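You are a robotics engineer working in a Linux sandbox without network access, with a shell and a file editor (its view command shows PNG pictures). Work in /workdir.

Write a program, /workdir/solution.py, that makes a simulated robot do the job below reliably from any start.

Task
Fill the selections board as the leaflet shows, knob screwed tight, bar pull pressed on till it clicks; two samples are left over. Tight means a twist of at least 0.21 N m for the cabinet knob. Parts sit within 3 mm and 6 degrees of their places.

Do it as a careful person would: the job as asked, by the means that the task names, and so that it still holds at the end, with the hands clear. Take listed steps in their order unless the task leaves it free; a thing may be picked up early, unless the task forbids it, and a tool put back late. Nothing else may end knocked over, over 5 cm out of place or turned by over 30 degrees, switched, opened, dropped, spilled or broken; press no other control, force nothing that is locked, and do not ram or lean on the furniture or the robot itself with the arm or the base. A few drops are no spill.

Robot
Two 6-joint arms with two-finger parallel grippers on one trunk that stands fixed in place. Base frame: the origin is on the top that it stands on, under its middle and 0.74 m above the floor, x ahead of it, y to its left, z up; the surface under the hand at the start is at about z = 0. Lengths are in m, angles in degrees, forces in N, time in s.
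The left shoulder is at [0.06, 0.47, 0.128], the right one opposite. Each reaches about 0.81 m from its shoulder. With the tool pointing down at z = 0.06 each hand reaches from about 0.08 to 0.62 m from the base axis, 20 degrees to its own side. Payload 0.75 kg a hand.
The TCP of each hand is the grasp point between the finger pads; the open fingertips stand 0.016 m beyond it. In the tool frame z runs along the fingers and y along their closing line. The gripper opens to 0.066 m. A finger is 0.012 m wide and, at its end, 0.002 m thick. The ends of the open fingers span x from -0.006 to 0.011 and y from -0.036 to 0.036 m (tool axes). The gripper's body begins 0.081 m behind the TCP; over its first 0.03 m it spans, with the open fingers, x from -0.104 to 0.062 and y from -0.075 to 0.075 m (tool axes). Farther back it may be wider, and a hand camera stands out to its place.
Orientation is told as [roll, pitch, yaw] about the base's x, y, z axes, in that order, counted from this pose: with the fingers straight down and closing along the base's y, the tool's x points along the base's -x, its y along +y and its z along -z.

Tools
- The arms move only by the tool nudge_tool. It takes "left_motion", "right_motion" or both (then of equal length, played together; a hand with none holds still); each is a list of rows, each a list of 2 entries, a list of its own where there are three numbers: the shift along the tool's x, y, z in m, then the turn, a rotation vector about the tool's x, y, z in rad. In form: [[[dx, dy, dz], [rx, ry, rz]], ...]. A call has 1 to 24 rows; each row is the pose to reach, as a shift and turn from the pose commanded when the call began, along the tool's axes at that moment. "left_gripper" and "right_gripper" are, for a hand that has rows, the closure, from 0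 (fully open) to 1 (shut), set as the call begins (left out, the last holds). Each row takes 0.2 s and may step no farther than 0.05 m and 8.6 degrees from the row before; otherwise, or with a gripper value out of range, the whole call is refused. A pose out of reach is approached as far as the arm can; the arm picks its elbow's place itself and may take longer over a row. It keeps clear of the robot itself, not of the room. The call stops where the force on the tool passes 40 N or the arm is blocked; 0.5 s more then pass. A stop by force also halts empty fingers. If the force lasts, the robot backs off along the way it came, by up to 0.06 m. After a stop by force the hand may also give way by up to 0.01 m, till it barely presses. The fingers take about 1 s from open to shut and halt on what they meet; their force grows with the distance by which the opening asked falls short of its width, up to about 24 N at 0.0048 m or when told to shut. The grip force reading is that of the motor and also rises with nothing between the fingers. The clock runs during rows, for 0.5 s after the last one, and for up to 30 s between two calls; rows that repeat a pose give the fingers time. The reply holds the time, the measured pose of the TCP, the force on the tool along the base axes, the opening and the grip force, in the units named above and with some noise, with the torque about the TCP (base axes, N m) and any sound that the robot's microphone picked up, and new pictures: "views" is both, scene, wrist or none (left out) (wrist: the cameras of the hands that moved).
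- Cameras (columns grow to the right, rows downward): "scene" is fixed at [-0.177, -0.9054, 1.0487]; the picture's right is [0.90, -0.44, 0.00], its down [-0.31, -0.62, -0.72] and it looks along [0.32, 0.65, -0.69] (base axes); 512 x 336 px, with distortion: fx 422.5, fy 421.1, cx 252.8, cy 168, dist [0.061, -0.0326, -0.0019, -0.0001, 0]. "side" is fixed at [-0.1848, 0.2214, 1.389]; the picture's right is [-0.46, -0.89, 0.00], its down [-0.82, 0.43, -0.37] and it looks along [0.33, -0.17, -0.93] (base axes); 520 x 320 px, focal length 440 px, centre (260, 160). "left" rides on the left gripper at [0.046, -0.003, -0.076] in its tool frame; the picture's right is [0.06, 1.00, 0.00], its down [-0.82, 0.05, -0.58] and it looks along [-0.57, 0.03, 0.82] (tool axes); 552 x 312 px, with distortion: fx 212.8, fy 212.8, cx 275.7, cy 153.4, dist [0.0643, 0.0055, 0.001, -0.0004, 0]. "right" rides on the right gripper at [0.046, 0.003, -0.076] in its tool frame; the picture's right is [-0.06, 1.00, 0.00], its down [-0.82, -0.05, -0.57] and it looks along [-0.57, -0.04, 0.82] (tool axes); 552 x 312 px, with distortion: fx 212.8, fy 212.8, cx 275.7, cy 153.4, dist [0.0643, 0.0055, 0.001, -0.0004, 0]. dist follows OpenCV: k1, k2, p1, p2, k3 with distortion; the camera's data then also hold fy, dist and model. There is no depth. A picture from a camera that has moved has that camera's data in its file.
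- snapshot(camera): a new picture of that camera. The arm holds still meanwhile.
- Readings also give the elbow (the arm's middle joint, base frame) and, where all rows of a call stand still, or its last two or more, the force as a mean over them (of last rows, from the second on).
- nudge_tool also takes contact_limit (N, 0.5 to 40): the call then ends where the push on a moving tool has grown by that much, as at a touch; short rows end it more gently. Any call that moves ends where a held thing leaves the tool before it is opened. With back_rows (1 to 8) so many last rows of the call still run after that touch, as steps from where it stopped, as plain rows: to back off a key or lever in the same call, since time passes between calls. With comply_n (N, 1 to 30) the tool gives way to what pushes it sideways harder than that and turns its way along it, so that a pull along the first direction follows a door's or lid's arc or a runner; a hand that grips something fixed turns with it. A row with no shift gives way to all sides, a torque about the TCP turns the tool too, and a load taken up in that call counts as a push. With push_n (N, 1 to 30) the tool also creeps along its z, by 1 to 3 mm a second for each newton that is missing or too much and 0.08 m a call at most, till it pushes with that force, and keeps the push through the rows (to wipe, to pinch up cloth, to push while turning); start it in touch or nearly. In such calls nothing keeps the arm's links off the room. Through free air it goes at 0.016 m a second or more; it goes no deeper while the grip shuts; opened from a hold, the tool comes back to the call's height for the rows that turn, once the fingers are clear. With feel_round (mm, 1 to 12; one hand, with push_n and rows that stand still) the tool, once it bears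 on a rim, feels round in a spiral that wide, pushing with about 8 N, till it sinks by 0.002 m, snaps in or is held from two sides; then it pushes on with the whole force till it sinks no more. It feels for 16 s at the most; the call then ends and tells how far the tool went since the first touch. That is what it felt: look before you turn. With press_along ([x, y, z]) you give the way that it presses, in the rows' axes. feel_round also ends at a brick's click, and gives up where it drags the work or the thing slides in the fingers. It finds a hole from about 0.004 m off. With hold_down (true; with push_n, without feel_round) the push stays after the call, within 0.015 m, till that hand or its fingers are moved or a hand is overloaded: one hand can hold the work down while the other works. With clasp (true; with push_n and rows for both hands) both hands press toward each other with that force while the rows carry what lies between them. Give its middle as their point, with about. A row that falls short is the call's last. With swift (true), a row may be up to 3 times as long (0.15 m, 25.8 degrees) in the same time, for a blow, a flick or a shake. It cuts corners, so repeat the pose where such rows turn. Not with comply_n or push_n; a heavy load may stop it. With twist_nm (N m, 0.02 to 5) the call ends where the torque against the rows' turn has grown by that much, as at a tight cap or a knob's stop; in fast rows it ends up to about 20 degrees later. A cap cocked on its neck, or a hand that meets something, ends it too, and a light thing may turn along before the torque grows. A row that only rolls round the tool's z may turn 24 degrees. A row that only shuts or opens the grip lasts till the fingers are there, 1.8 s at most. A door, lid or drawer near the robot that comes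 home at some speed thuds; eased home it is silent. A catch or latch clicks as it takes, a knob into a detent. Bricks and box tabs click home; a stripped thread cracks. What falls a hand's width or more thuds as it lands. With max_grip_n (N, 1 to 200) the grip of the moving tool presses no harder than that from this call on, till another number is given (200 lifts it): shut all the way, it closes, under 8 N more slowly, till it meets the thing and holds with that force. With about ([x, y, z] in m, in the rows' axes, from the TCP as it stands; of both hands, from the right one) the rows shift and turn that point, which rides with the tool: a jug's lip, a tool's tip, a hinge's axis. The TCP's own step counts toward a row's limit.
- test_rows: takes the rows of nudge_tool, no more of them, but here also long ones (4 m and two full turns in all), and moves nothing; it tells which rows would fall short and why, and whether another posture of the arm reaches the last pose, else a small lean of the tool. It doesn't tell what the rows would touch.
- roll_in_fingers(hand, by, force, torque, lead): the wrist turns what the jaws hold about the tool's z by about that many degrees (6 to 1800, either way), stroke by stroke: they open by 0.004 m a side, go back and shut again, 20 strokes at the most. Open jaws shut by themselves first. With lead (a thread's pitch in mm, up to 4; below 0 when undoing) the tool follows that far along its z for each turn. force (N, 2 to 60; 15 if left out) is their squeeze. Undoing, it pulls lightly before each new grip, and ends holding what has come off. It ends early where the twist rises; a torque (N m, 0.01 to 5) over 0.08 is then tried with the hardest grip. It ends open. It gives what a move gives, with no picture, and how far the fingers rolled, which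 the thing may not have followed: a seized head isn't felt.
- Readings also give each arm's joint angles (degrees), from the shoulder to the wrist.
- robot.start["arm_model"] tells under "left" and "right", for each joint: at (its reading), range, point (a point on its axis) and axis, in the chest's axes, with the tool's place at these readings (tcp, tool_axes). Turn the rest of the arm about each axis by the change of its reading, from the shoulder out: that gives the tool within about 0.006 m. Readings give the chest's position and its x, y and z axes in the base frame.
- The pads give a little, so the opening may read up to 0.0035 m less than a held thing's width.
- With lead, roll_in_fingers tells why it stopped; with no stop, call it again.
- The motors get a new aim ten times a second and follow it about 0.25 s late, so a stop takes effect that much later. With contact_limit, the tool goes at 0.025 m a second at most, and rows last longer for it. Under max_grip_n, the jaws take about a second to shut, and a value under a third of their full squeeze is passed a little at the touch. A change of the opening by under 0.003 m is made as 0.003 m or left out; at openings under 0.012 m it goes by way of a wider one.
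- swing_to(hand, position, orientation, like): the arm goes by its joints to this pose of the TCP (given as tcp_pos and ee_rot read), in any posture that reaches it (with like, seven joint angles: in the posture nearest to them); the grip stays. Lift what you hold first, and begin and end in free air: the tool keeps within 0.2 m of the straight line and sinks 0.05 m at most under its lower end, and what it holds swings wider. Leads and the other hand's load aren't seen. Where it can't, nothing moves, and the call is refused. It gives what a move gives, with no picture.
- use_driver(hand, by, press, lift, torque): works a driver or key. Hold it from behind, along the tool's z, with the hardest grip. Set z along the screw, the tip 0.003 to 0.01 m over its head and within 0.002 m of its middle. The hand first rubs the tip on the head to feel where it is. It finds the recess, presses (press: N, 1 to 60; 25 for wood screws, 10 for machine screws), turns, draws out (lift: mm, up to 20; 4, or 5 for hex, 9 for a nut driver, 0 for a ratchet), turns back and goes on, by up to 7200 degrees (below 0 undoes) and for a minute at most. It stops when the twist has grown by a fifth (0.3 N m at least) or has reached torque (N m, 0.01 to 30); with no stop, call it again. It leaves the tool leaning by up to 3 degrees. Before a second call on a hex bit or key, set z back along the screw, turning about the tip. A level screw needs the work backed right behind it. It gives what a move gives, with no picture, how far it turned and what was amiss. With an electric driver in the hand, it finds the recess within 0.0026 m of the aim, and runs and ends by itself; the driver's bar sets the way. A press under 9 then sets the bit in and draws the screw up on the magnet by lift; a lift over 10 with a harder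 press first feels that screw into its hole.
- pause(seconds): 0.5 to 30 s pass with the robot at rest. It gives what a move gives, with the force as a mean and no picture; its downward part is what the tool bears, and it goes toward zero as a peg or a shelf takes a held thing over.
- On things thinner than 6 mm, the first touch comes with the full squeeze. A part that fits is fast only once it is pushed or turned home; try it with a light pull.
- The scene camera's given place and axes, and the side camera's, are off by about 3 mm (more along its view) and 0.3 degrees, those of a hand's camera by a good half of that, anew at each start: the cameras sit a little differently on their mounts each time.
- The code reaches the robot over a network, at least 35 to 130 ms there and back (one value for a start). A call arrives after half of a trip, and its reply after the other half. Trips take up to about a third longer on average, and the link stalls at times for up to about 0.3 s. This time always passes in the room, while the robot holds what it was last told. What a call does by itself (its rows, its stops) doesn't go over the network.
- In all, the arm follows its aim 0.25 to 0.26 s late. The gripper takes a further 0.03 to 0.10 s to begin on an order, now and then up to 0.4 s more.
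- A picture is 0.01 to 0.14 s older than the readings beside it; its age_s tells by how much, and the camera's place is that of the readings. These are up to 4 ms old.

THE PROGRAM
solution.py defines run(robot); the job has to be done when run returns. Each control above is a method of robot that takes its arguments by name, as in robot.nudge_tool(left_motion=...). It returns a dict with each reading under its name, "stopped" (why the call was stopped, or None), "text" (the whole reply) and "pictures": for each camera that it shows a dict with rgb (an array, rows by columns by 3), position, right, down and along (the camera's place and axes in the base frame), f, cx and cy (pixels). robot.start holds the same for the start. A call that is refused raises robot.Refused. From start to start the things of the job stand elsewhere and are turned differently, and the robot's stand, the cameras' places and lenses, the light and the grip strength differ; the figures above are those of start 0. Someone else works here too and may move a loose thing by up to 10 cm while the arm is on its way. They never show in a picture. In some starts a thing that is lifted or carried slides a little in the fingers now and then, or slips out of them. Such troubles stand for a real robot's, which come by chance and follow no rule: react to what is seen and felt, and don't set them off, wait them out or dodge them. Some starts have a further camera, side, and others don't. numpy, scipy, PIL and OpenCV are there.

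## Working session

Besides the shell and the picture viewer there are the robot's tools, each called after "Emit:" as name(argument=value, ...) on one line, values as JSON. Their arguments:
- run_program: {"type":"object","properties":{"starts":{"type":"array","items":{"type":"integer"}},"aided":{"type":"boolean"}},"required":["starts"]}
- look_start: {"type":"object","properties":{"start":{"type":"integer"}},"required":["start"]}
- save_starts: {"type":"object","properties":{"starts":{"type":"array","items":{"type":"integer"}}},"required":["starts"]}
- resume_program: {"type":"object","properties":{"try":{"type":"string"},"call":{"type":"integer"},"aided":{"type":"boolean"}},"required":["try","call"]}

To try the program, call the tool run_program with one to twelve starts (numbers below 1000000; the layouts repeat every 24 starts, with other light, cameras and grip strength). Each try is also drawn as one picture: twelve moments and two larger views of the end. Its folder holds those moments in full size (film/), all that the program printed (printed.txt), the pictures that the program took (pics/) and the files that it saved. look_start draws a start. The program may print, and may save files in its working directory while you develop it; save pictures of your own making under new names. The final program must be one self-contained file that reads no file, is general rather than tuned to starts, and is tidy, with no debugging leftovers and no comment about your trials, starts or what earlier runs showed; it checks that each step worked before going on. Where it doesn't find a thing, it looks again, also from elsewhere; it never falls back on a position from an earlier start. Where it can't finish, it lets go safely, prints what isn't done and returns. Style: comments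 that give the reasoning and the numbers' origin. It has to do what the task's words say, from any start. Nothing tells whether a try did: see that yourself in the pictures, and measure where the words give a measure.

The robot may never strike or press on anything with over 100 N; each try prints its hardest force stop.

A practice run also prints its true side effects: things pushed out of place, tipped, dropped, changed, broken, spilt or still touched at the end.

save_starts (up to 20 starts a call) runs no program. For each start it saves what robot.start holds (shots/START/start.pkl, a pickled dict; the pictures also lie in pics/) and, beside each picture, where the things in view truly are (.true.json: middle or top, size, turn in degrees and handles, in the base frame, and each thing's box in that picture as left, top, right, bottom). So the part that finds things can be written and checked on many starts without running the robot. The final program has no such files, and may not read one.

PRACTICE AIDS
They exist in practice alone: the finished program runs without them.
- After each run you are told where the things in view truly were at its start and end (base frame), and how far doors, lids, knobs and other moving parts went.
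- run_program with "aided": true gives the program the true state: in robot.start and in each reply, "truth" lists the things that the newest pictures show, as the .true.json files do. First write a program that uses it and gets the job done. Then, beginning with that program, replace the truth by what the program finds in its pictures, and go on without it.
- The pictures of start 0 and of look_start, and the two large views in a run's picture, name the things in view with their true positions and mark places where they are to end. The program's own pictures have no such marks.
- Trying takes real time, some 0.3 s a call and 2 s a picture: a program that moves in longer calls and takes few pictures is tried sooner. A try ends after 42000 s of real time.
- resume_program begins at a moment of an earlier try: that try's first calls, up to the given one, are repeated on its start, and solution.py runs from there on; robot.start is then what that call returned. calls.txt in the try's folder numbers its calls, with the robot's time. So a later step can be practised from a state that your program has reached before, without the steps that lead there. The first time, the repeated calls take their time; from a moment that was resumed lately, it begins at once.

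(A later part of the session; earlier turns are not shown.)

Emit:
run_program(starts=[248,249,250,251,252,253,254,255])

```text
start 248: the program ran to its end; ended at 1575 s after 879 calls; force stops 0; side effects: none; picture: runs/061_start248/film.png
truly, at the start (base frame, m): oak flooring sample middle [0.439, 0.436, 0.01], turned -96.0 degrees; walnut flooring sample middle [0.424, 0.224, 0.01], turned -103.0 degrees; marble counter sample middle [0.241, 0.307, 0.01], turned 53.0 degrees; granite counter sample middle [0.131, 0.101, 0.01], turned -141.0 degrees; teal hexagon tile middle [0.425, -0.262, 0.009], turned 95.0 degrees; orange hexagon tile middle [0.262, -0.244, 0.009], turned 12.0 degrees; green paint puck middle [0.113, -0.053, 0.009], turned 146.0 degrees; blue paint puck middle [0.394, -0.372, 0.009], turned -33.0 degrees; yellow paint puck middle [0.463, -0.332, 0.009], turned -91.0 degrees; knob backplate middle [0.166, -0.355, 0.005], turned 12.0 degrees; cabinet knob middle [0.134, -0.255, 0.015], turned 91.0 degrees; bar pull middle [0.322, -0.468, 0.007], turned 52.0 degrees; selections board middle [0.305, -0.01, 0.023], turned -90.0 degrees; selections leaflet middle [0.586, -0.068, 0.133], turned -85.0 degrees; ash flooring sample middle [0.36, 0.3, 0.01], turned -90.0 degrees; pink paint puck middle [0.222, -0.31, 0.009], turned -90.0 degrees
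truly, at the end (base frame, m): oak flooring sample middle [0.345, 0.125, 0.022], turned -90.0 degrees; walnut flooring sample middle [0.345, 0.058, 0.022], turned -90.0 degrees; marble counter sample middle [0.377, -0.01, 0.022], turned 180.0 degrees; granite counter sample middle [0.313, -0.01, 0.022], turned -90.0 degrees; teal hexagon tile middle [0.237, 0.125, 0.021], turned 30.0 degrees; orange hexagon tile middle [0.237, 0.059, 0.021], turned -90.0 degrees; green paint puck middle [0.237, -0.021, 0.021], turned 162.0 degrees; blue paint puck middle [0.238, -0.081, 0.021], turned 10.0 degrees; yellow paint puck middle [0.236, -0.142, 0.021], turned 104.0 degrees; knob backplate middle [0.345, -0.104, 0.03], turned 57.0 degrees; cabinet knob middle [0.345, -0.105, 0.05], turned 154.0 degrees; bar pull middle [0.345, -0.156, 0.047], turned -90.0 degrees; ash flooring sample middle [0.36, 0.3, 0.01], turned -90.0 degrees; pink paint puck middle [0.222, -0.31, 0.009], turned -90.0 degrees; porch column middle [0.428, 0.795, 0.024], turned -90.0 degrees
granite: the granite is not where it was
The board is filled.

start 249: the program ran to its end; ended at 1966 s after 1107 calls; force stops 0; side effects: none; picture: runs/061_start249/film.png
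truly, at the start (base frame, m): oak flooring sample middle [0.369, 0.455, 0.01], turned 129.0 degrees; walnut flooring sample middle [0.333, 0.211, 0.01], turned -92.0 degrees; marble counter sample middle [0.061, 0.151, 0.01], turned -129.0 degrees; granite counter sample middle [0.195, 0.261, 0.01], turned -113.0 degrees; teal hexagon tile middle [0.397, -0.425, 0.009], turned -139.0 degrees; orange hexagon tile middle [0.196, -0.238, 0.009], turned -1.0 degrees; green paint puck middle [0.32, -0.371, 0.009], turned 51.0 degrees; blue paint puck middle [0.062, -0.338, 0.009], turned 66.0 degrees; yellow paint puck middle [0.407, 0.049, 0.009], turned -93.0 degrees; knob backplate middle [0.419, -0.309, 0.005], turned -159.0 degrees; cabinet knob middle [0.232, -0.46, 0.015], turned -30.0 degrees; bar pull middle [0.024, -0.219, 0.007], turned -142.0 degrees; selections board middle [0.255, -0.01, 0.023], turned -90.0 degrees; ash flooring sample middle [0.31, 0.3, 0.01], turned -90.0 degrees; selections leaflet middle [0.565, 0.032, 0.133], turned -93.0 degrees; pink paint puck middle [0.172, -0.31, 0.009], turned -90.0 degrees
truly, at the end (base frame, m): oak flooring sample middle [0.295, 0.125, 0.022], turned 90.0 degrees; walnut flooring sample middle [0.295, 0.058, 0.022], turned 90.0 degrees; marble counter sample middle [0.327, -0.01, 0.022], turned -90.0 degrees; granite counter sample middle [0.263, -0.01, 0.022], turned -90.0 degrees; teal hexagon tile middle [0.187, 0.126, 0.021], turned 30.0 degrees; orange hexagon tile middle [0.187, 0.059, 0.021], turned -30.0 degrees; green paint puck middle [0.187, -0.021, 0.021], turned 21.0 degrees; blue paint puck middle [0.187, -0.082, 0.021], turned 36.0 degrees; yellow paint puck middle [0.187, -0.141,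 0.021], turned -79.0 degrees; knob backplate middle [0.296, -0.105, 0.03], turned -74.0 degrees; cabinet knob middle [0.295, -0.105, 0.049], turned 31.0 degrees; bar pull middle [0.295, -0.156, 0.047], turned -90.0 degrees; ash flooring sample middle [0.31, 0.3, 0.01], turned -90.0 degrees; pink paint puck middle [0.172, -0.31, 0.009], turned -90.0 degrees
walnut: the walnut has slipped out of the fingers
marble: the marble is not where it was
teal: the teal has slipped out of the fingers
The board is filled.

start 250: the program ran to its end; ended at 1500 s after 807 calls; force stops 0; side effects: none; picture: runs/061_start250/film.png
truly, at the start (base frame, m): oak flooring sample middle [0.504, 0.311, 0.01], turned -104.0 degrees; walnut flooring sample middle [0.381, 0.221, 0.01], turned -108.0 degrees; marble counter sample middle [0.206, 0.385, 0.01], turned 80.0 degrees; granite counter sample middle [0.25, 0.241, 0.01], turned 87.0 degrees; teal hexagon tile middle [0.249, -0.515, 0.009], turned -114.0 degrees; orange hexagon tile middle [0.526, -0.409, 0.009], turned 95.0 degrees; green paint puck middle [0.179, -0.369, 0.009], turned 167.0 degrees; blue paint puck middle [0.335, -0.238, 0.009], turned 12.0 degrees; yellow paint puck middle [0.37, -0.481, 0.009], turned 62.0 degrees; knob backplate middle [0.541, -0.288, 0.005], turned 141.0 degrees; cabinet knob middle [0.213, -0.244, 0.015], turned 126.0 degrees; bar pull middle [0.398, -0.332, 0.007], turned -178.0 degrees; selections board middle [0.305, -0.01, 0.023], turned -90.0 degrees; pink paint puck middle [0.222, -0.31, 0.009], turned -90.0 degrees; ash flooring sample middle [0.36, 0.3, 0.01], turned -90.0 degrees; selections leaflet middle [0.604, 0.018, 0.133], turned -93.0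 degrees
truly, at the end (base frame, m): oak flooring sample middle [0.345, 0.125, 0.022], turned -90.0 degrees; walnut flooring sample middle [0.345, 0.058, 0.022], turned -90.0 degrees; marble counter sample middle [0.377, -0.01, 0.022], turned -180.0 degrees; granite counter sample middle [0.313, -0.01, 0.022], turned 180.0 degrees; teal hexagon tile middle [0.237, 0.125, 0.021], turned 90.0 degrees; orange hexagon tile middle [0.237, 0.058, 0.021], turned 90.0 degrees; green paint puck middle [0.237, -0.022, 0.021], turned 122.0 degrees; blue paint puck middle [0.237, -0.082, 0.021], turned -3.0 degrees; yellow paint puck middle [0.237, -0.142, 0.021], turned -164.0 degrees; knob backplate middle [0.345, -0.106, 0.03], turned -44.0 degrees; cabinet knob middle [0.345, -0.105, 0.05], turned -176.0 degrees; bar pull middle [0.345, -0.156, 0.047], turned 90.0 degrees; ash flooring sample middle [0.36, 0.3, 0.01], turned -90.0 degrees; pink paint puck middle [0.222, -0.31, 0.009], turned -90.0 degrees; porch column middle [0.428, 0.795, 0.024], turned -90.0 degrees; selections board middle [0.305, -0.01, 0.023], turned -90.0 degrees
The board is filled.

start 251: the program ran to its end; ended at 1428 s after 763 calls; force stops 0; side effects: none; picture: runs/061_start251/film.png
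truly, at the start (base frame, m): oak flooring sample middle [0.224, 0.413, 0.01], turned 164.0 degrees; walnut flooring sample middle [0.4, 0.228, 0.01], turned 95.0 degrees; marble counter sample middle [0.07, 0.3, 0.01], turned -123.0 degrees; granite counter sample middle [0.187, 0.229, 0.01], turned 112.0 degrees; teal hexagon tile middle [0.455, -0.399, 0.009], turned 169.0 degrees; orange hexagon tile middle [0.279, -0.239, 0.009], turned -64.0 degrees; green paint puck middle [0.356, -0.45, 0.009], turned -30.0 degrees; blue paint puck middle [0.101, -0.23, 0.009], turned 14.0 degrees; yellow paint puck middle [0.498, -0.221, 0.009], turned 150.0 degrees; knob backplate middle [0.354, -0.337, 0.005], turned 11.0 degrees; cabinet knob middle [0.428, -0.482, 0.015], turned -7.0 degrees; bar pull middle [0.215, -0.412, 0.007], turned -5.0 degrees; selections board middle [0.305, -0.01, 0.023], turned -90.0 degrees; ash flooring sample middle [0.36, 0.3, 0.01], turned -90.0 degrees; selections leaflet middle [0.6, 0.08, 0.133], turned -84.0 degrees; pink paint puck middle [0.222, -0.31, 0.009], turned -90.0 degrees
truly, at the end (base frame, m): oak flooring sample middle [0.345, 0.125, 0.022], turned 90.0 degrees; walnut flooring sample middle [0.345, 0.058, 0.022], turned 90.0 degrees; marble counter sample middle [0.377, -0.01, 0.022], turned 90.0 degrees; granite counter sample middle [0.313, -0.01, 0.022], turned 180.0 degrees; teal hexagon tile middle [0.237, 0.126, 0.021], turned 90.0 degrees; orange hexagon tile middle [0.237, 0.059, 0.021], turned -150.0 degrees; green paint puck middle [0.237, -0.021, 0.021], turned -33.0 degrees; blue paint puck middle [0.237, -0.082, 0.021], turned 2.0 degrees; yellow paint puck middle [0.237, -0.142, 0.021], turned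 -32.0 degrees; knob backplate middle [0.345, -0.106, 0.03], turned 73.0 degrees; cabinet knob middle [0.345, -0.105, 0.05], turned 127.0 degrees; bar pull middle [0.345, -0.156, 0.047], turned -90.0 degrees; ash flooring sample middle [0.36, 0.3, 0.01], turned -90.0 degrees; pink paint puck middle [0.222, -0.31, 0.009], turned -90.0 degrees
The board is filled.

start 252: the program ran to its end; ended at 1461 s after 806 calls; force stops 0; side effects: none; picture: runs/061_start252/film.png
truly, at the start (base frame, m): oak flooring sample middle [0.494, 0.441, 0.01], turned -112.0 degrees; walnut flooring sample middle [0.432, 0.223, 0.01], turned 88.0 degrees; marble counter sample middle [0.289, 0.373, 0.01], turned 12.0 degrees; granite counter sample middle [0.1, 0.118, 0.01], turned -157.0 degrees; teal hexagon tile middle [0.368, -0.453, 0.009], turned -1.0 degrees; orange hexagon tile middle [0.102, -0.094, 0.009], turned -31.0 degrees; green paint puck middle [0.1, -0.208, 0.009], turned -146.0 degrees; blue paint puck middle [0.468, -0.106, 0.009], turned 151.0 degrees; yellow paint puck middle [0.411, -0.388, 0.009], turned -166.0 degrees; knob backplate middle [0.252, -0.424, 0.005], turned -18.0 degrees; cabinet knob middle [0.379, -0.324, 0.015], turned -18.0 degrees; bar pull middle [0.419, -0.249, 0.007], turned 75.0 degrees; selections board middle [0.305, -0.01, 0.023], turned -90.0 degrees; ash flooring sample middle [0.36, 0.3, 0.01], turned -90.0 degrees; pink paint puck middle [0.222, -0.31, 0.009], turned -90.0 degrees; selections leaflet middle [0.614, 0.007, 0.133], turned -92.0 degrees
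truly, at the end (base frame, m): oak flooring sample middle [0.345, 0.124, 0.022], turned -90.0 degrees; walnut flooring sample middle [0.345, 0.057, 0.022], turned 90.0 degrees; marble counter sample middle [0.377, -0.011, 0.022], turned -180.0 degrees; granite counter sample middle [0.313, -0.01, 0.022], turned 180.0 degrees; teal hexagon tile middle [0.237, 0.125, 0.021], turned -89.0 degrees; orange hexagon tile middle [0.237, 0.058, 0.021], turned -30.0 degrees; green paint puck middle [0.237, -0.021, 0.021], turned 144.0 degrees; blue paint puck middle [0.237, -0.081, 0.021], turned 30.0 degrees; yellow paint puck middle [0.237, -0.141, 0.021], turned -16.0 degrees; knob backplate middle [0.345, -0.106, 0.03], turned 74.0 degrees; cabinet knob middle [0.345, -0.105, 0.05], turned 90.0 degrees; bar pull middle [0.345, -0.156, 0.047], turned -90.0 degrees; ash flooring sample middle [0.36, 0.3, 0.01], turned -90.0 degrees; pink paint puck middle [0.222, -0.31, 0.009], turned -90.0 degrees
green: the green is not where it was
The board is filled.

start 253: the program ran to its end; ended at 1465 s after 769 calls; force stops 0; side effects: none; picture: runs/061_start253/film.png
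truly, at the start (base frame, m): oak flooring sample middle [0.422, 0.49, 0.01], turned 124.0 degrees; walnut flooring sample middle [0.407, 0.225, 0.01], turned -94.0 degrees; marble counter sample middle [0.161, 0.316, 0.01], turned 99.0 degrees; granite counter sample middle [0.138, 0.236, 0.01], turned -172.0 degrees; teal hexagon tile middle [0.421, -0.389, 0.009], turned 28.0 degrees; orange hexagon tile middle [0.32, -0.353, 0.009], turned 106.0 degrees; green paint puck middle [0.193, -0.5, 0.009], turned 27.0 degrees; blue paint puck middle [0.422, -0.285, 0.009], turned -21.0 degrees; yellow paint puck middle [0.461, -0.066, 0.009], turned 46.0 degrees; knob backplate middle [0.115, -0.336, 0.005], turned 50.0 degrees; cabinet knob middle [0.255, -0.412, 0.015], turned -44.0 degrees; bar pull middle [0.461, -0.479, 0.007], turned 61.0 degrees; selections board middle [0.305, -0.01, 0.023], turned -90.0 degrees; selections leaflet middle [0.604, -0.004, 0.133], turned -91.0 degrees; pink paint puck middle [0.222, -0.31, 0.009], turned -90.0 degrees; ash flooring sample middle [0.36, 0.3, 0.01], turned -90.0 degrees
truly, at the end (base frame, m): oak flooring sample middle [0.345, 0.125, 0.022], turned 90.0 degrees; walnut flooring sample middle [0.345, 0.058, 0.022], turned -90.0 degrees; marble counter sample middle [0.377, -0.01, 0.022], turned -90.0 degrees; granite counter sample middle [0.314, -0.01, 0.022], turned -90.0 degrees; teal hexagon tile middle [0.237, 0.126, 0.021], turned -90.0 degrees; orange hexagon tile middle [0.237, 0.059, 0.021], turned 30.0 degrees; green paint puck middle [0.237, -0.022, 0.021], turned 28.0 degrees; blue paint puck middle [0.237, -0.081, 0.021], turned 70.0 degrees; yellow paint puck middle [0.237, -0.141, 0.021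], turned 1.0 degrees; knob backplate middle [0.345, -0.106, 0.03], turned 66.0 degrees; cabinet knob middle [0.345, -0.105, 0.05], turned 95.0 degrees; bar pull middle [0.345, -0.156, 0.047], turned 90.0 degrees; ash flooring sample middle [0.36, 0.3, 0.01], turned -90.0 degrees; pink paint puck middle [0.222, -0.31, 0.009], turned -90.0 degrees; porch column middle [0.428, 0.795, 0.024], turned -90.0 degrees
The board is filled.

start 254: the program ran to its end; ended at 1420 s after 818 calls; force stops 0; side effects: none; picture: runs/061_start254/film.png
truly, at the start (base frame, m): oak flooring sample middle [0.279, 0.446, 0.01], turned -7.0 degrees; walnut flooring sample middle [0.356, 0.224, 0.01], turned -84.0 degrees; marble counter sample middle [0.067, 0.21, 0.01], turned 160.0 degrees; granite counter sample middle [0.209, 0.226, 0.01], turned 122.0 degrees; teal hexagon tile middle [0.111, -0.154, 0.009], turned -149.0 degrees; orange hexagon tile middle [0.297, -0.253, 0.009], turned 108.0 degrees; green paint puck middle [0.334, -0.319, 0.009], turned -1.0 degrees; blue paint puck middle [0.219, -0.243, 0.009], turned -145.0 degrees; yellow paint puck middle [0.112, -0.335, 0.009], turned 95.0 degrees; knob backplate middle [0.024, -0.092, 0.005], turned 145.0 degrees; cabinet knob middle [0.25, -0.495, 0.015], turned 157.0 degrees; bar pull middle [0.438, -0.265, 0.007], turned -39.0 degrees; ash flooring sample middle [0.36, 0.3, 0.01], turned -90.0 degrees; selections board middle [0.305, -0.01, 0.023], turned -90.0 degrees; selections leaflet middle [0.608, -0.019, 0.133], turned -91.0 degrees; pink paint puck middle [0.222, -0.31, 0.009], turned -90.0 degrees
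truly, at the end (base frame, m): oak flooring sample middle [0.345, 0.125, 0.022], turned 90.0 degrees; walnut flooring sample middle [0.345, 0.058, 0.022], turned -90.0 degrees; marble counter sample middle [0.377, -0.01, 0.022], turned 0.0 degrees; granite counter sample middle [0.313, -0.01, 0.022], turned 180.0 degrees; teal hexagon tile middle [0.237, 0.125, 0.021], turned 90.0 degrees; orange hexagon tile middle [0.237, 0.059, 0.021], turned 90.0 degrees; green paint puck middle [0.237, -0.021, 0.021], turned -17.0 degrees; blue paint puck middle [0.237, -0.082, 0.021], turned -160.0 degrees; yellow paint puck middle [0.237, -0.142, 0.021], turned 140.0 degrees; knob backplate middle [0.345, -0.106, 0.03], turned -66.0 degrees; cabinet knob middle [0.345, -0.105, 0.049], turned -66.0 degrees; bar pull middle [0.345, -0.156, 0.047], turned -90.0 degrees; ash flooring sample middle [0.36, 0.3, 0.01], turned -90.0 degrees; pink paint puck middle [0.222, -0.31, 0.009], turned -90.0 degrees
The board is filled.

start 255: the program ran to its end; ended at 1531 s after 800 calls; force stops 0; side effects: none; picture: runs/061_start255/film.png
truly, at the start (base frame, m): oak flooring sample middle [0.264, 0.475, 0.01], turned 63.0 degrees; walnut flooring sample middle [0.313, 0.284, 0.01], turned -89.0 degrees; marble counter sample middle [0.068, 0.239, 0.01], turned 19.0 degrees; granite counter sample middle [0.182, 0.307, 0.01], turned -65.0 degrees; teal hexagon tile middle [0.012, -0.155, 0.009], turned -51.0 degrees; orange hexagon tile middle [0.324, -0.187, 0.009], turned 100.0 degrees; green paint puck middle [0.417, -0.383, 0.009], turned -27.0 degrees; blue paint puck middle [0.074, -0.077, 0.009], turned 100.0 degrees; yellow paint puck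 middle [0.296, -0.258, 0.009], turned 62.0 degrees; knob backplate middle [0.264, -0.368, 0.005], turned -151.0 degrees; cabinet knob middle [0.477, -0.23, 0.015], turned -109.0 degrees; bar pull middle [0.19, -0.394, 0.007], turned -22.0 degrees; selections board middle [0.255, 0.04, 0.023], turned -90.0 degrees; selections leaflet middle [0.554, 0.039, 0.133], turned -90.0 degrees; ash flooring sample middle [0.31, 0.35, 0.01], turned -90.0 degrees; pink paint puck middle [0.172, -0.26, 0.009], turned -90.0 degrees
truly, at the end (base frame, m): oak flooring sample middle [0.295, 0.175, 0.022], turned 90.0 degrees; walnut flooring sample middle [0.294, 0.108, 0.022], turned -90.0 degrees; marble counter sample middle [0.326, 0.04, 0.022], turned 0.0 degrees; granite counter sample middle [0.262, 0.04, 0.022], turned 0.0 degrees; teal hexagon tile middle [0.186, 0.175, 0.021], turned 149.0 degrees; orange hexagon tile middle [0.187, 0.108, 0.021], turned -149.0 degrees; green paint puck middle [0.187, 0.029, 0.021], turned -42.0 degrees; blue paint puck middle [0.187, -0.032, 0.021], turned -111.0 degrees; yellow paint puck middle [0.186, -0.091, 0.021], turned 152.0 degrees; knob backplate middle [0.295, -0.055, 0.03], turned -121.0 degrees; cabinet knob middle [0.295, -0.055, 0.05], turned 150.0 degrees; bar pull middle [0.295, -0.106, 0.047], turned -90.0 degrees; ash flooring sample middle [0.31, 0.35, 0.01], turned -90.0 degrees; pink paint puck middle [0.172, -0.26, 0.009], turned -90.0 degrees
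The board is filled.
```

```bash
cd /workdir && md5sum solution.py && python3 - <<'E'
seat={'oak':(40,135,22),'walnut':(40,68,22),'marble':(72,0,22),'granite':(8,0,22),'teal':(-68,135,21),'orange':(-68,68,21),'green':(-68,-12,21),'blue':(-68,-72,21),'yellow':(-68,-132,21),'backplate':(40,-95,30),'knob':(40,-95,49.5),'pull':(40,-146,47)}
E={248:((305,-10),[(345,125,22),(345,58,22),(377,-10,22),(313,-10,22),(237,125,21),(237,59,21),(237,-21,21),(238,-81,21),(236,-142,21),(345,-104,30),(345,-105,50),(345,-156,47)]),
249:((255,-10),[(295,125,22),(295,58,22),(327,-10,22),(263,-10,22),(187,126,21),(187,59,21),(187,-21,21),(187,-82,21),(187,-141,21),(296,-105,30),(295,-105,49),(295,-156,47)]),
250:((305,-10),[(345,125,22),(345,58,22),(377,-10,22),(313,-10,22),(237,125,21),(237,58,21),(237,-22,21),(237,-82,21),(237,-142,21),(345,-106,30),(345,-105,50),(345,-156,47)]),
251:((305,-10),[(345,125,22),(345,58,22),(377,-10,22),(313,-10,22),(237,126,21),(237,59,21),(237,-21,21),(237,-82,21),(237,-142,21),(345,-106,30),(345,-105,50),(345,-156,47)]),
252:((305,-10),[(345,124,22),(345,57,22),(377,-11,22),(313,-10,22),(237,125,21),(237,58,21),(237,-21,21),(237,-81,21),(237,-141,21),(345,-106,30),(345,-105,50),(345,-156,47)]),
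253:((305,-10),[(345,125,22),(345,58,22),(377,-10,22),(314,-10,22),(237,126,21),(237,59,21),(237,-22,21),(237,-81,21),(237,-141,21),(345,-106,30),(345,-105,50),(345,-156,47)]),
254:((305,-10),[(345,125,22),(345,58,22),(377,-10,22),(313,-10,22),(237,125,21),(237,59,21),(237,-21,21),(237,-82,21),(237,-142,21),(345,-106,30),(345,-105,49),(345,-156,47)]),
255:((255,40),[(295,175,22),(294,108,22),(326,40,22),(262,40,22),(186,175,21),(187,108,21),(187,29,21),(187,-32,21),(186,-91,21),(295,-55,30),(295,-55,50),(295,-106,47)])}
import math
for s,(c,ps) in E.items():
    print(s, 'worst mm %.1f'%max(math.dist((p[0]-c[0],p[1]-c[1],p[2]),q) for p,q in zip(ps,seat.values())))
E
ls runs/061_start249; for s in 248 249 250 251 252 253 254 255; do echo "== $s"; grep -ci click runs/061_start$s/calls.txt; grep -i -E "crack|thud" runs/061_start$s/calls.txt | cut -c1-160 | head -5; done; tail -5 runs/061_start249/calls.txt | cut -c1-200
```

```text
1feaa9bfa5ed58834ffc26b4924fb0f6  solution.py
248 worst mm 1.4
249 worst mm 1.0
250 worst mm 1.0
251 worst mm 1.0
252 worst mm 1.0
253 worst mm 1.0
254 worst mm 1.0
255 worst mm 1.4
calls.txt
film
film.png
pics
printed.txt
solution.py
== 248
0
== 249
0
== 250
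0
== 251
0
== 252
0
== 253
0
== 254
0
== 255
0
1103 1959.0 s test_rows
1104 1961.0 s nudge_tool
1105 1961.2 s snapshot
1106 1961.6 s test_rows
1107 1965.6 s nudge_tool
```

View /workdir/runs/061_start249/film.png

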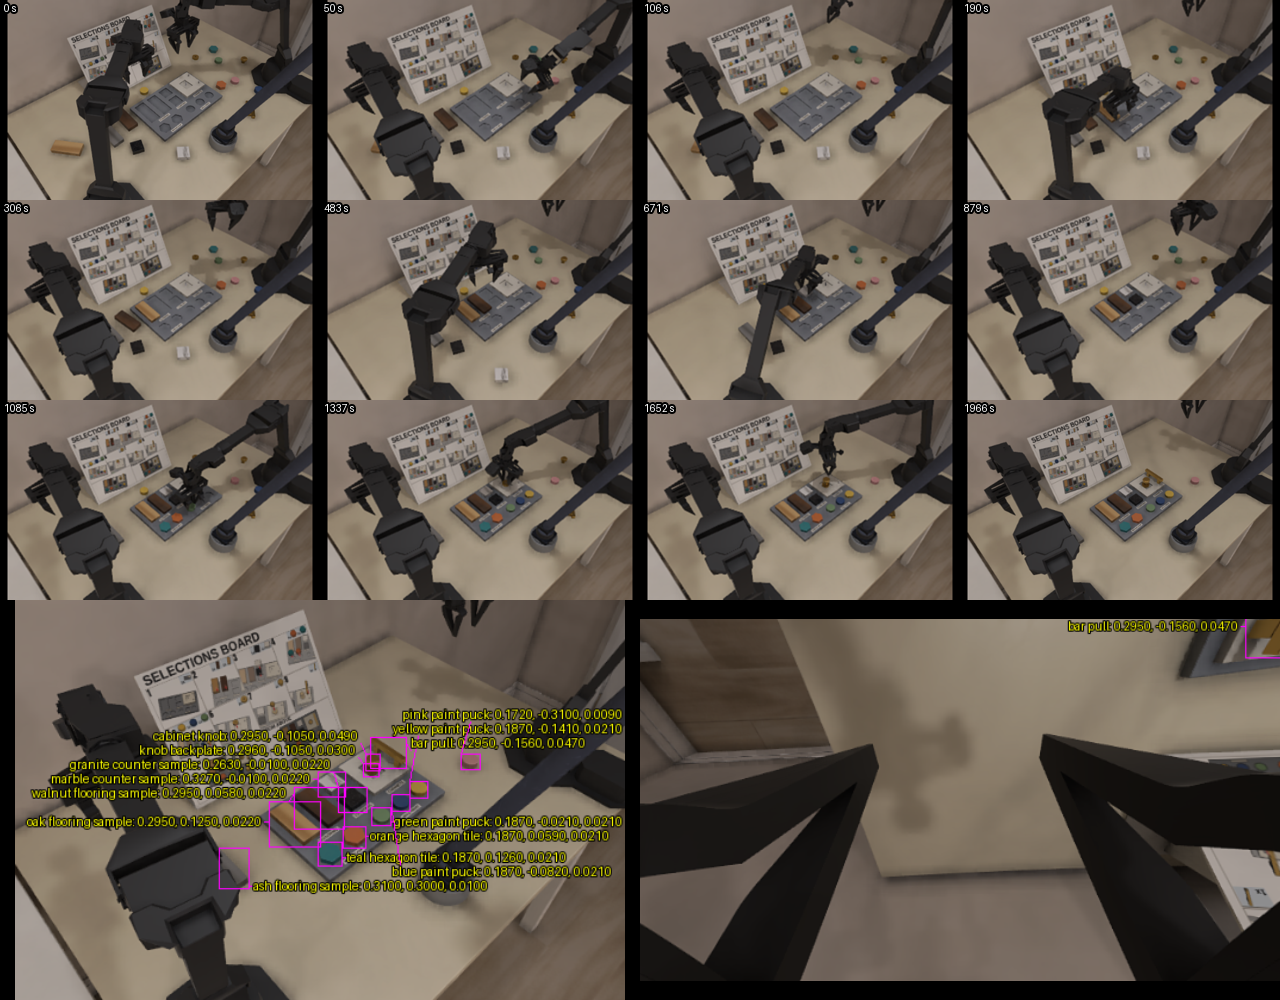

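```bash
cd /workdir && grep -n -i -E "click|TIGHT|board is filled|not done" solution.py | cut -c1-170; echo; sed -n '/^def run(/,$p' solution.py
```

```text
10:4. The knob is screwed down stroke by stroke till the wrist's twist tells that it is tight, and
1624:            tight = np.array([shortage(clearance(tools, fingers, obstacles, True), 4 * MM, MM)
1627:            costs[some] += tight.min(axis=0)
1628:            openings[some] = widths[tight.argmin(axis=0)]
1736:        None if every path is too tight, or if the controller would not go on to the poses then.
1737:        With must, the least tight one will do."""
2251:        """Turn the knob on in small steps. Tells whether it came up tight."""
2263:    def screw_tight(self, knob):
2274:            tight = stiff and self.last_turn(hand, max(np.median(twists), 0.06))
2277:            if tight:
2279:        raise Trouble("the knob turns without coming tight")
2283:            if not self.sight_seated(self.screw_tight(part), part):
2284:                raise Trouble("the knob is tight but not down on its backplate")
2288:                raise Trouble("the pull has not clicked")
2290:                raise Trouble("the pull has clicked but does not sit right")
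2361:    print("Not done: " + ", ".join(left) if left else "The board is filled.")

def run(robot):
    job = Job(robot)
    try:
        job.prepare()
        for name in ORDER:
            job.fit(job.scene.parts[name])
    except MISHAPS as trouble:
        print(f"Giving up: {trouble}")
    try:
        job.let_go()
    except MISHAPS as trouble:
        print(f"The hands are not clear: {trouble}")
    left = [name for name in ORDER if name not in job.done]
    print("Not done: " + ", ".join(left) if left else "The board is filled.")
```

```bash
cd /workdir && sed -n 2225,2295p solution.py; grep -n -E "sound|def press_home|def press" solution.py | cut -c1-150
```

```text
        hand.heard, start = "", hand.aim
        for _ in range(30):
            # The arm yields about 1 mm for each newton. A push fit takes up to 25 N, and friction
            # adds to the reading; at that force only the steering goes on.
            stopped = hand.push(hold.tool, 2 * MM * (hand.force[2] < 33))
            if stopped or "snap" in hand.heard:
                break
        hand.move(hand.line(start, 5 * MM) + hand.line(above(start), 10 * MM, start))
        if hand.adrift:
            hand.regain()
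        hand.open()
        return hand

    def run_down(self, hand, twists):
        """One stroke on the knob. Tells whether it has turned stiff; else its twists are noted.

        A stop comes 0.3 s late, so the stroke is slow, and the grip so light that it slips
        rather than wrench the thread."""
        for _ in range(3):
            stopped = hand.roll(STROKE / 3, 4 * DEG, twist_nm=0.1)
            if stopped or hand.twist > np.median(twists) + 0.12:
                return True
            twists.append(hand.twist)
        return False

    def last_turn(self, hand, friction):
        """Turn the knob on in small steps. Tells whether it came up tight."""
        twists = [0.0]
        for _ in range(60):
            hand.roll(0.7 * DEG, DEG)
            twists.append(hand.twist - friction)
            # About twice the twist asked for, since a knob holds a fifth less than it was done up
            # with. It takes two readings, as a single one can be 0.1 N m too high.
            if min(twists[-2:]) > 0.4:
                break
        # A weak grip slips before that mark. This is still well over the 0.21 N m asked for.
        return np.minimum(twists[1:], twists[:-1]).max() > 0.27

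    def screw_tight(self, knob):
        hold = self.planner.best_at_seat(knob, grasps(knob))
        hand, descent = hold.hand, Descent(hold.hand)
        hold.tool = hold.tool @ flat_pose(0, 0, 0, -STROKE / 2 - hand.wound(hold.tool))
        stiff, twists = False, [0.06]  # about what the wrist's own friction reads as
        for _ in range(20):  # it has about 5 mm to go, at 1 mm a turn
            self.hover_over(knob, hold, descent, 28 * MM)
            descent.rehearse(above(hold.tool, 2.5 * MM), MM, 3)
            hand.shut(200 if stiff else 12)
            if not -4.5 * MM < hand.width - knob.width < 1.5 * MM:
                raise Trouble("the fingers have not got hold of the knob")
            tight = stiff and self.last_turn(hand, max(np.median(twists), 0.06))
            stiff = not stiff and self.run_down(hand, twists)
            self.withdraw(hand, hold.opening)
            if tight:
                return hand
        raise Trouble("the knob turns without coming tight")

    def make_fast(self, part):
        if part.name == "knob":
            if not self.sight_seated(self.screw_tight(part), part):
                raise Trouble("the knob is tight but not down on its backplate")
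        elif part.name == "pull" and not any("snap" in hand.heard for hand in self.hands):
            hand = self.press(part)
            if "snap" not in hand.heard:
                raise Trouble("the pull has not clicked")
            if not self.sight_seated(hand, part):
                raise Trouble("the pull has clicked but does not sit right")

    # ---- the whole ----
    def let_go(self):
        """Put back whatever is held, and bring both hands clear."""
        for hand in self.hands:
2218:    def press(self, part):
```

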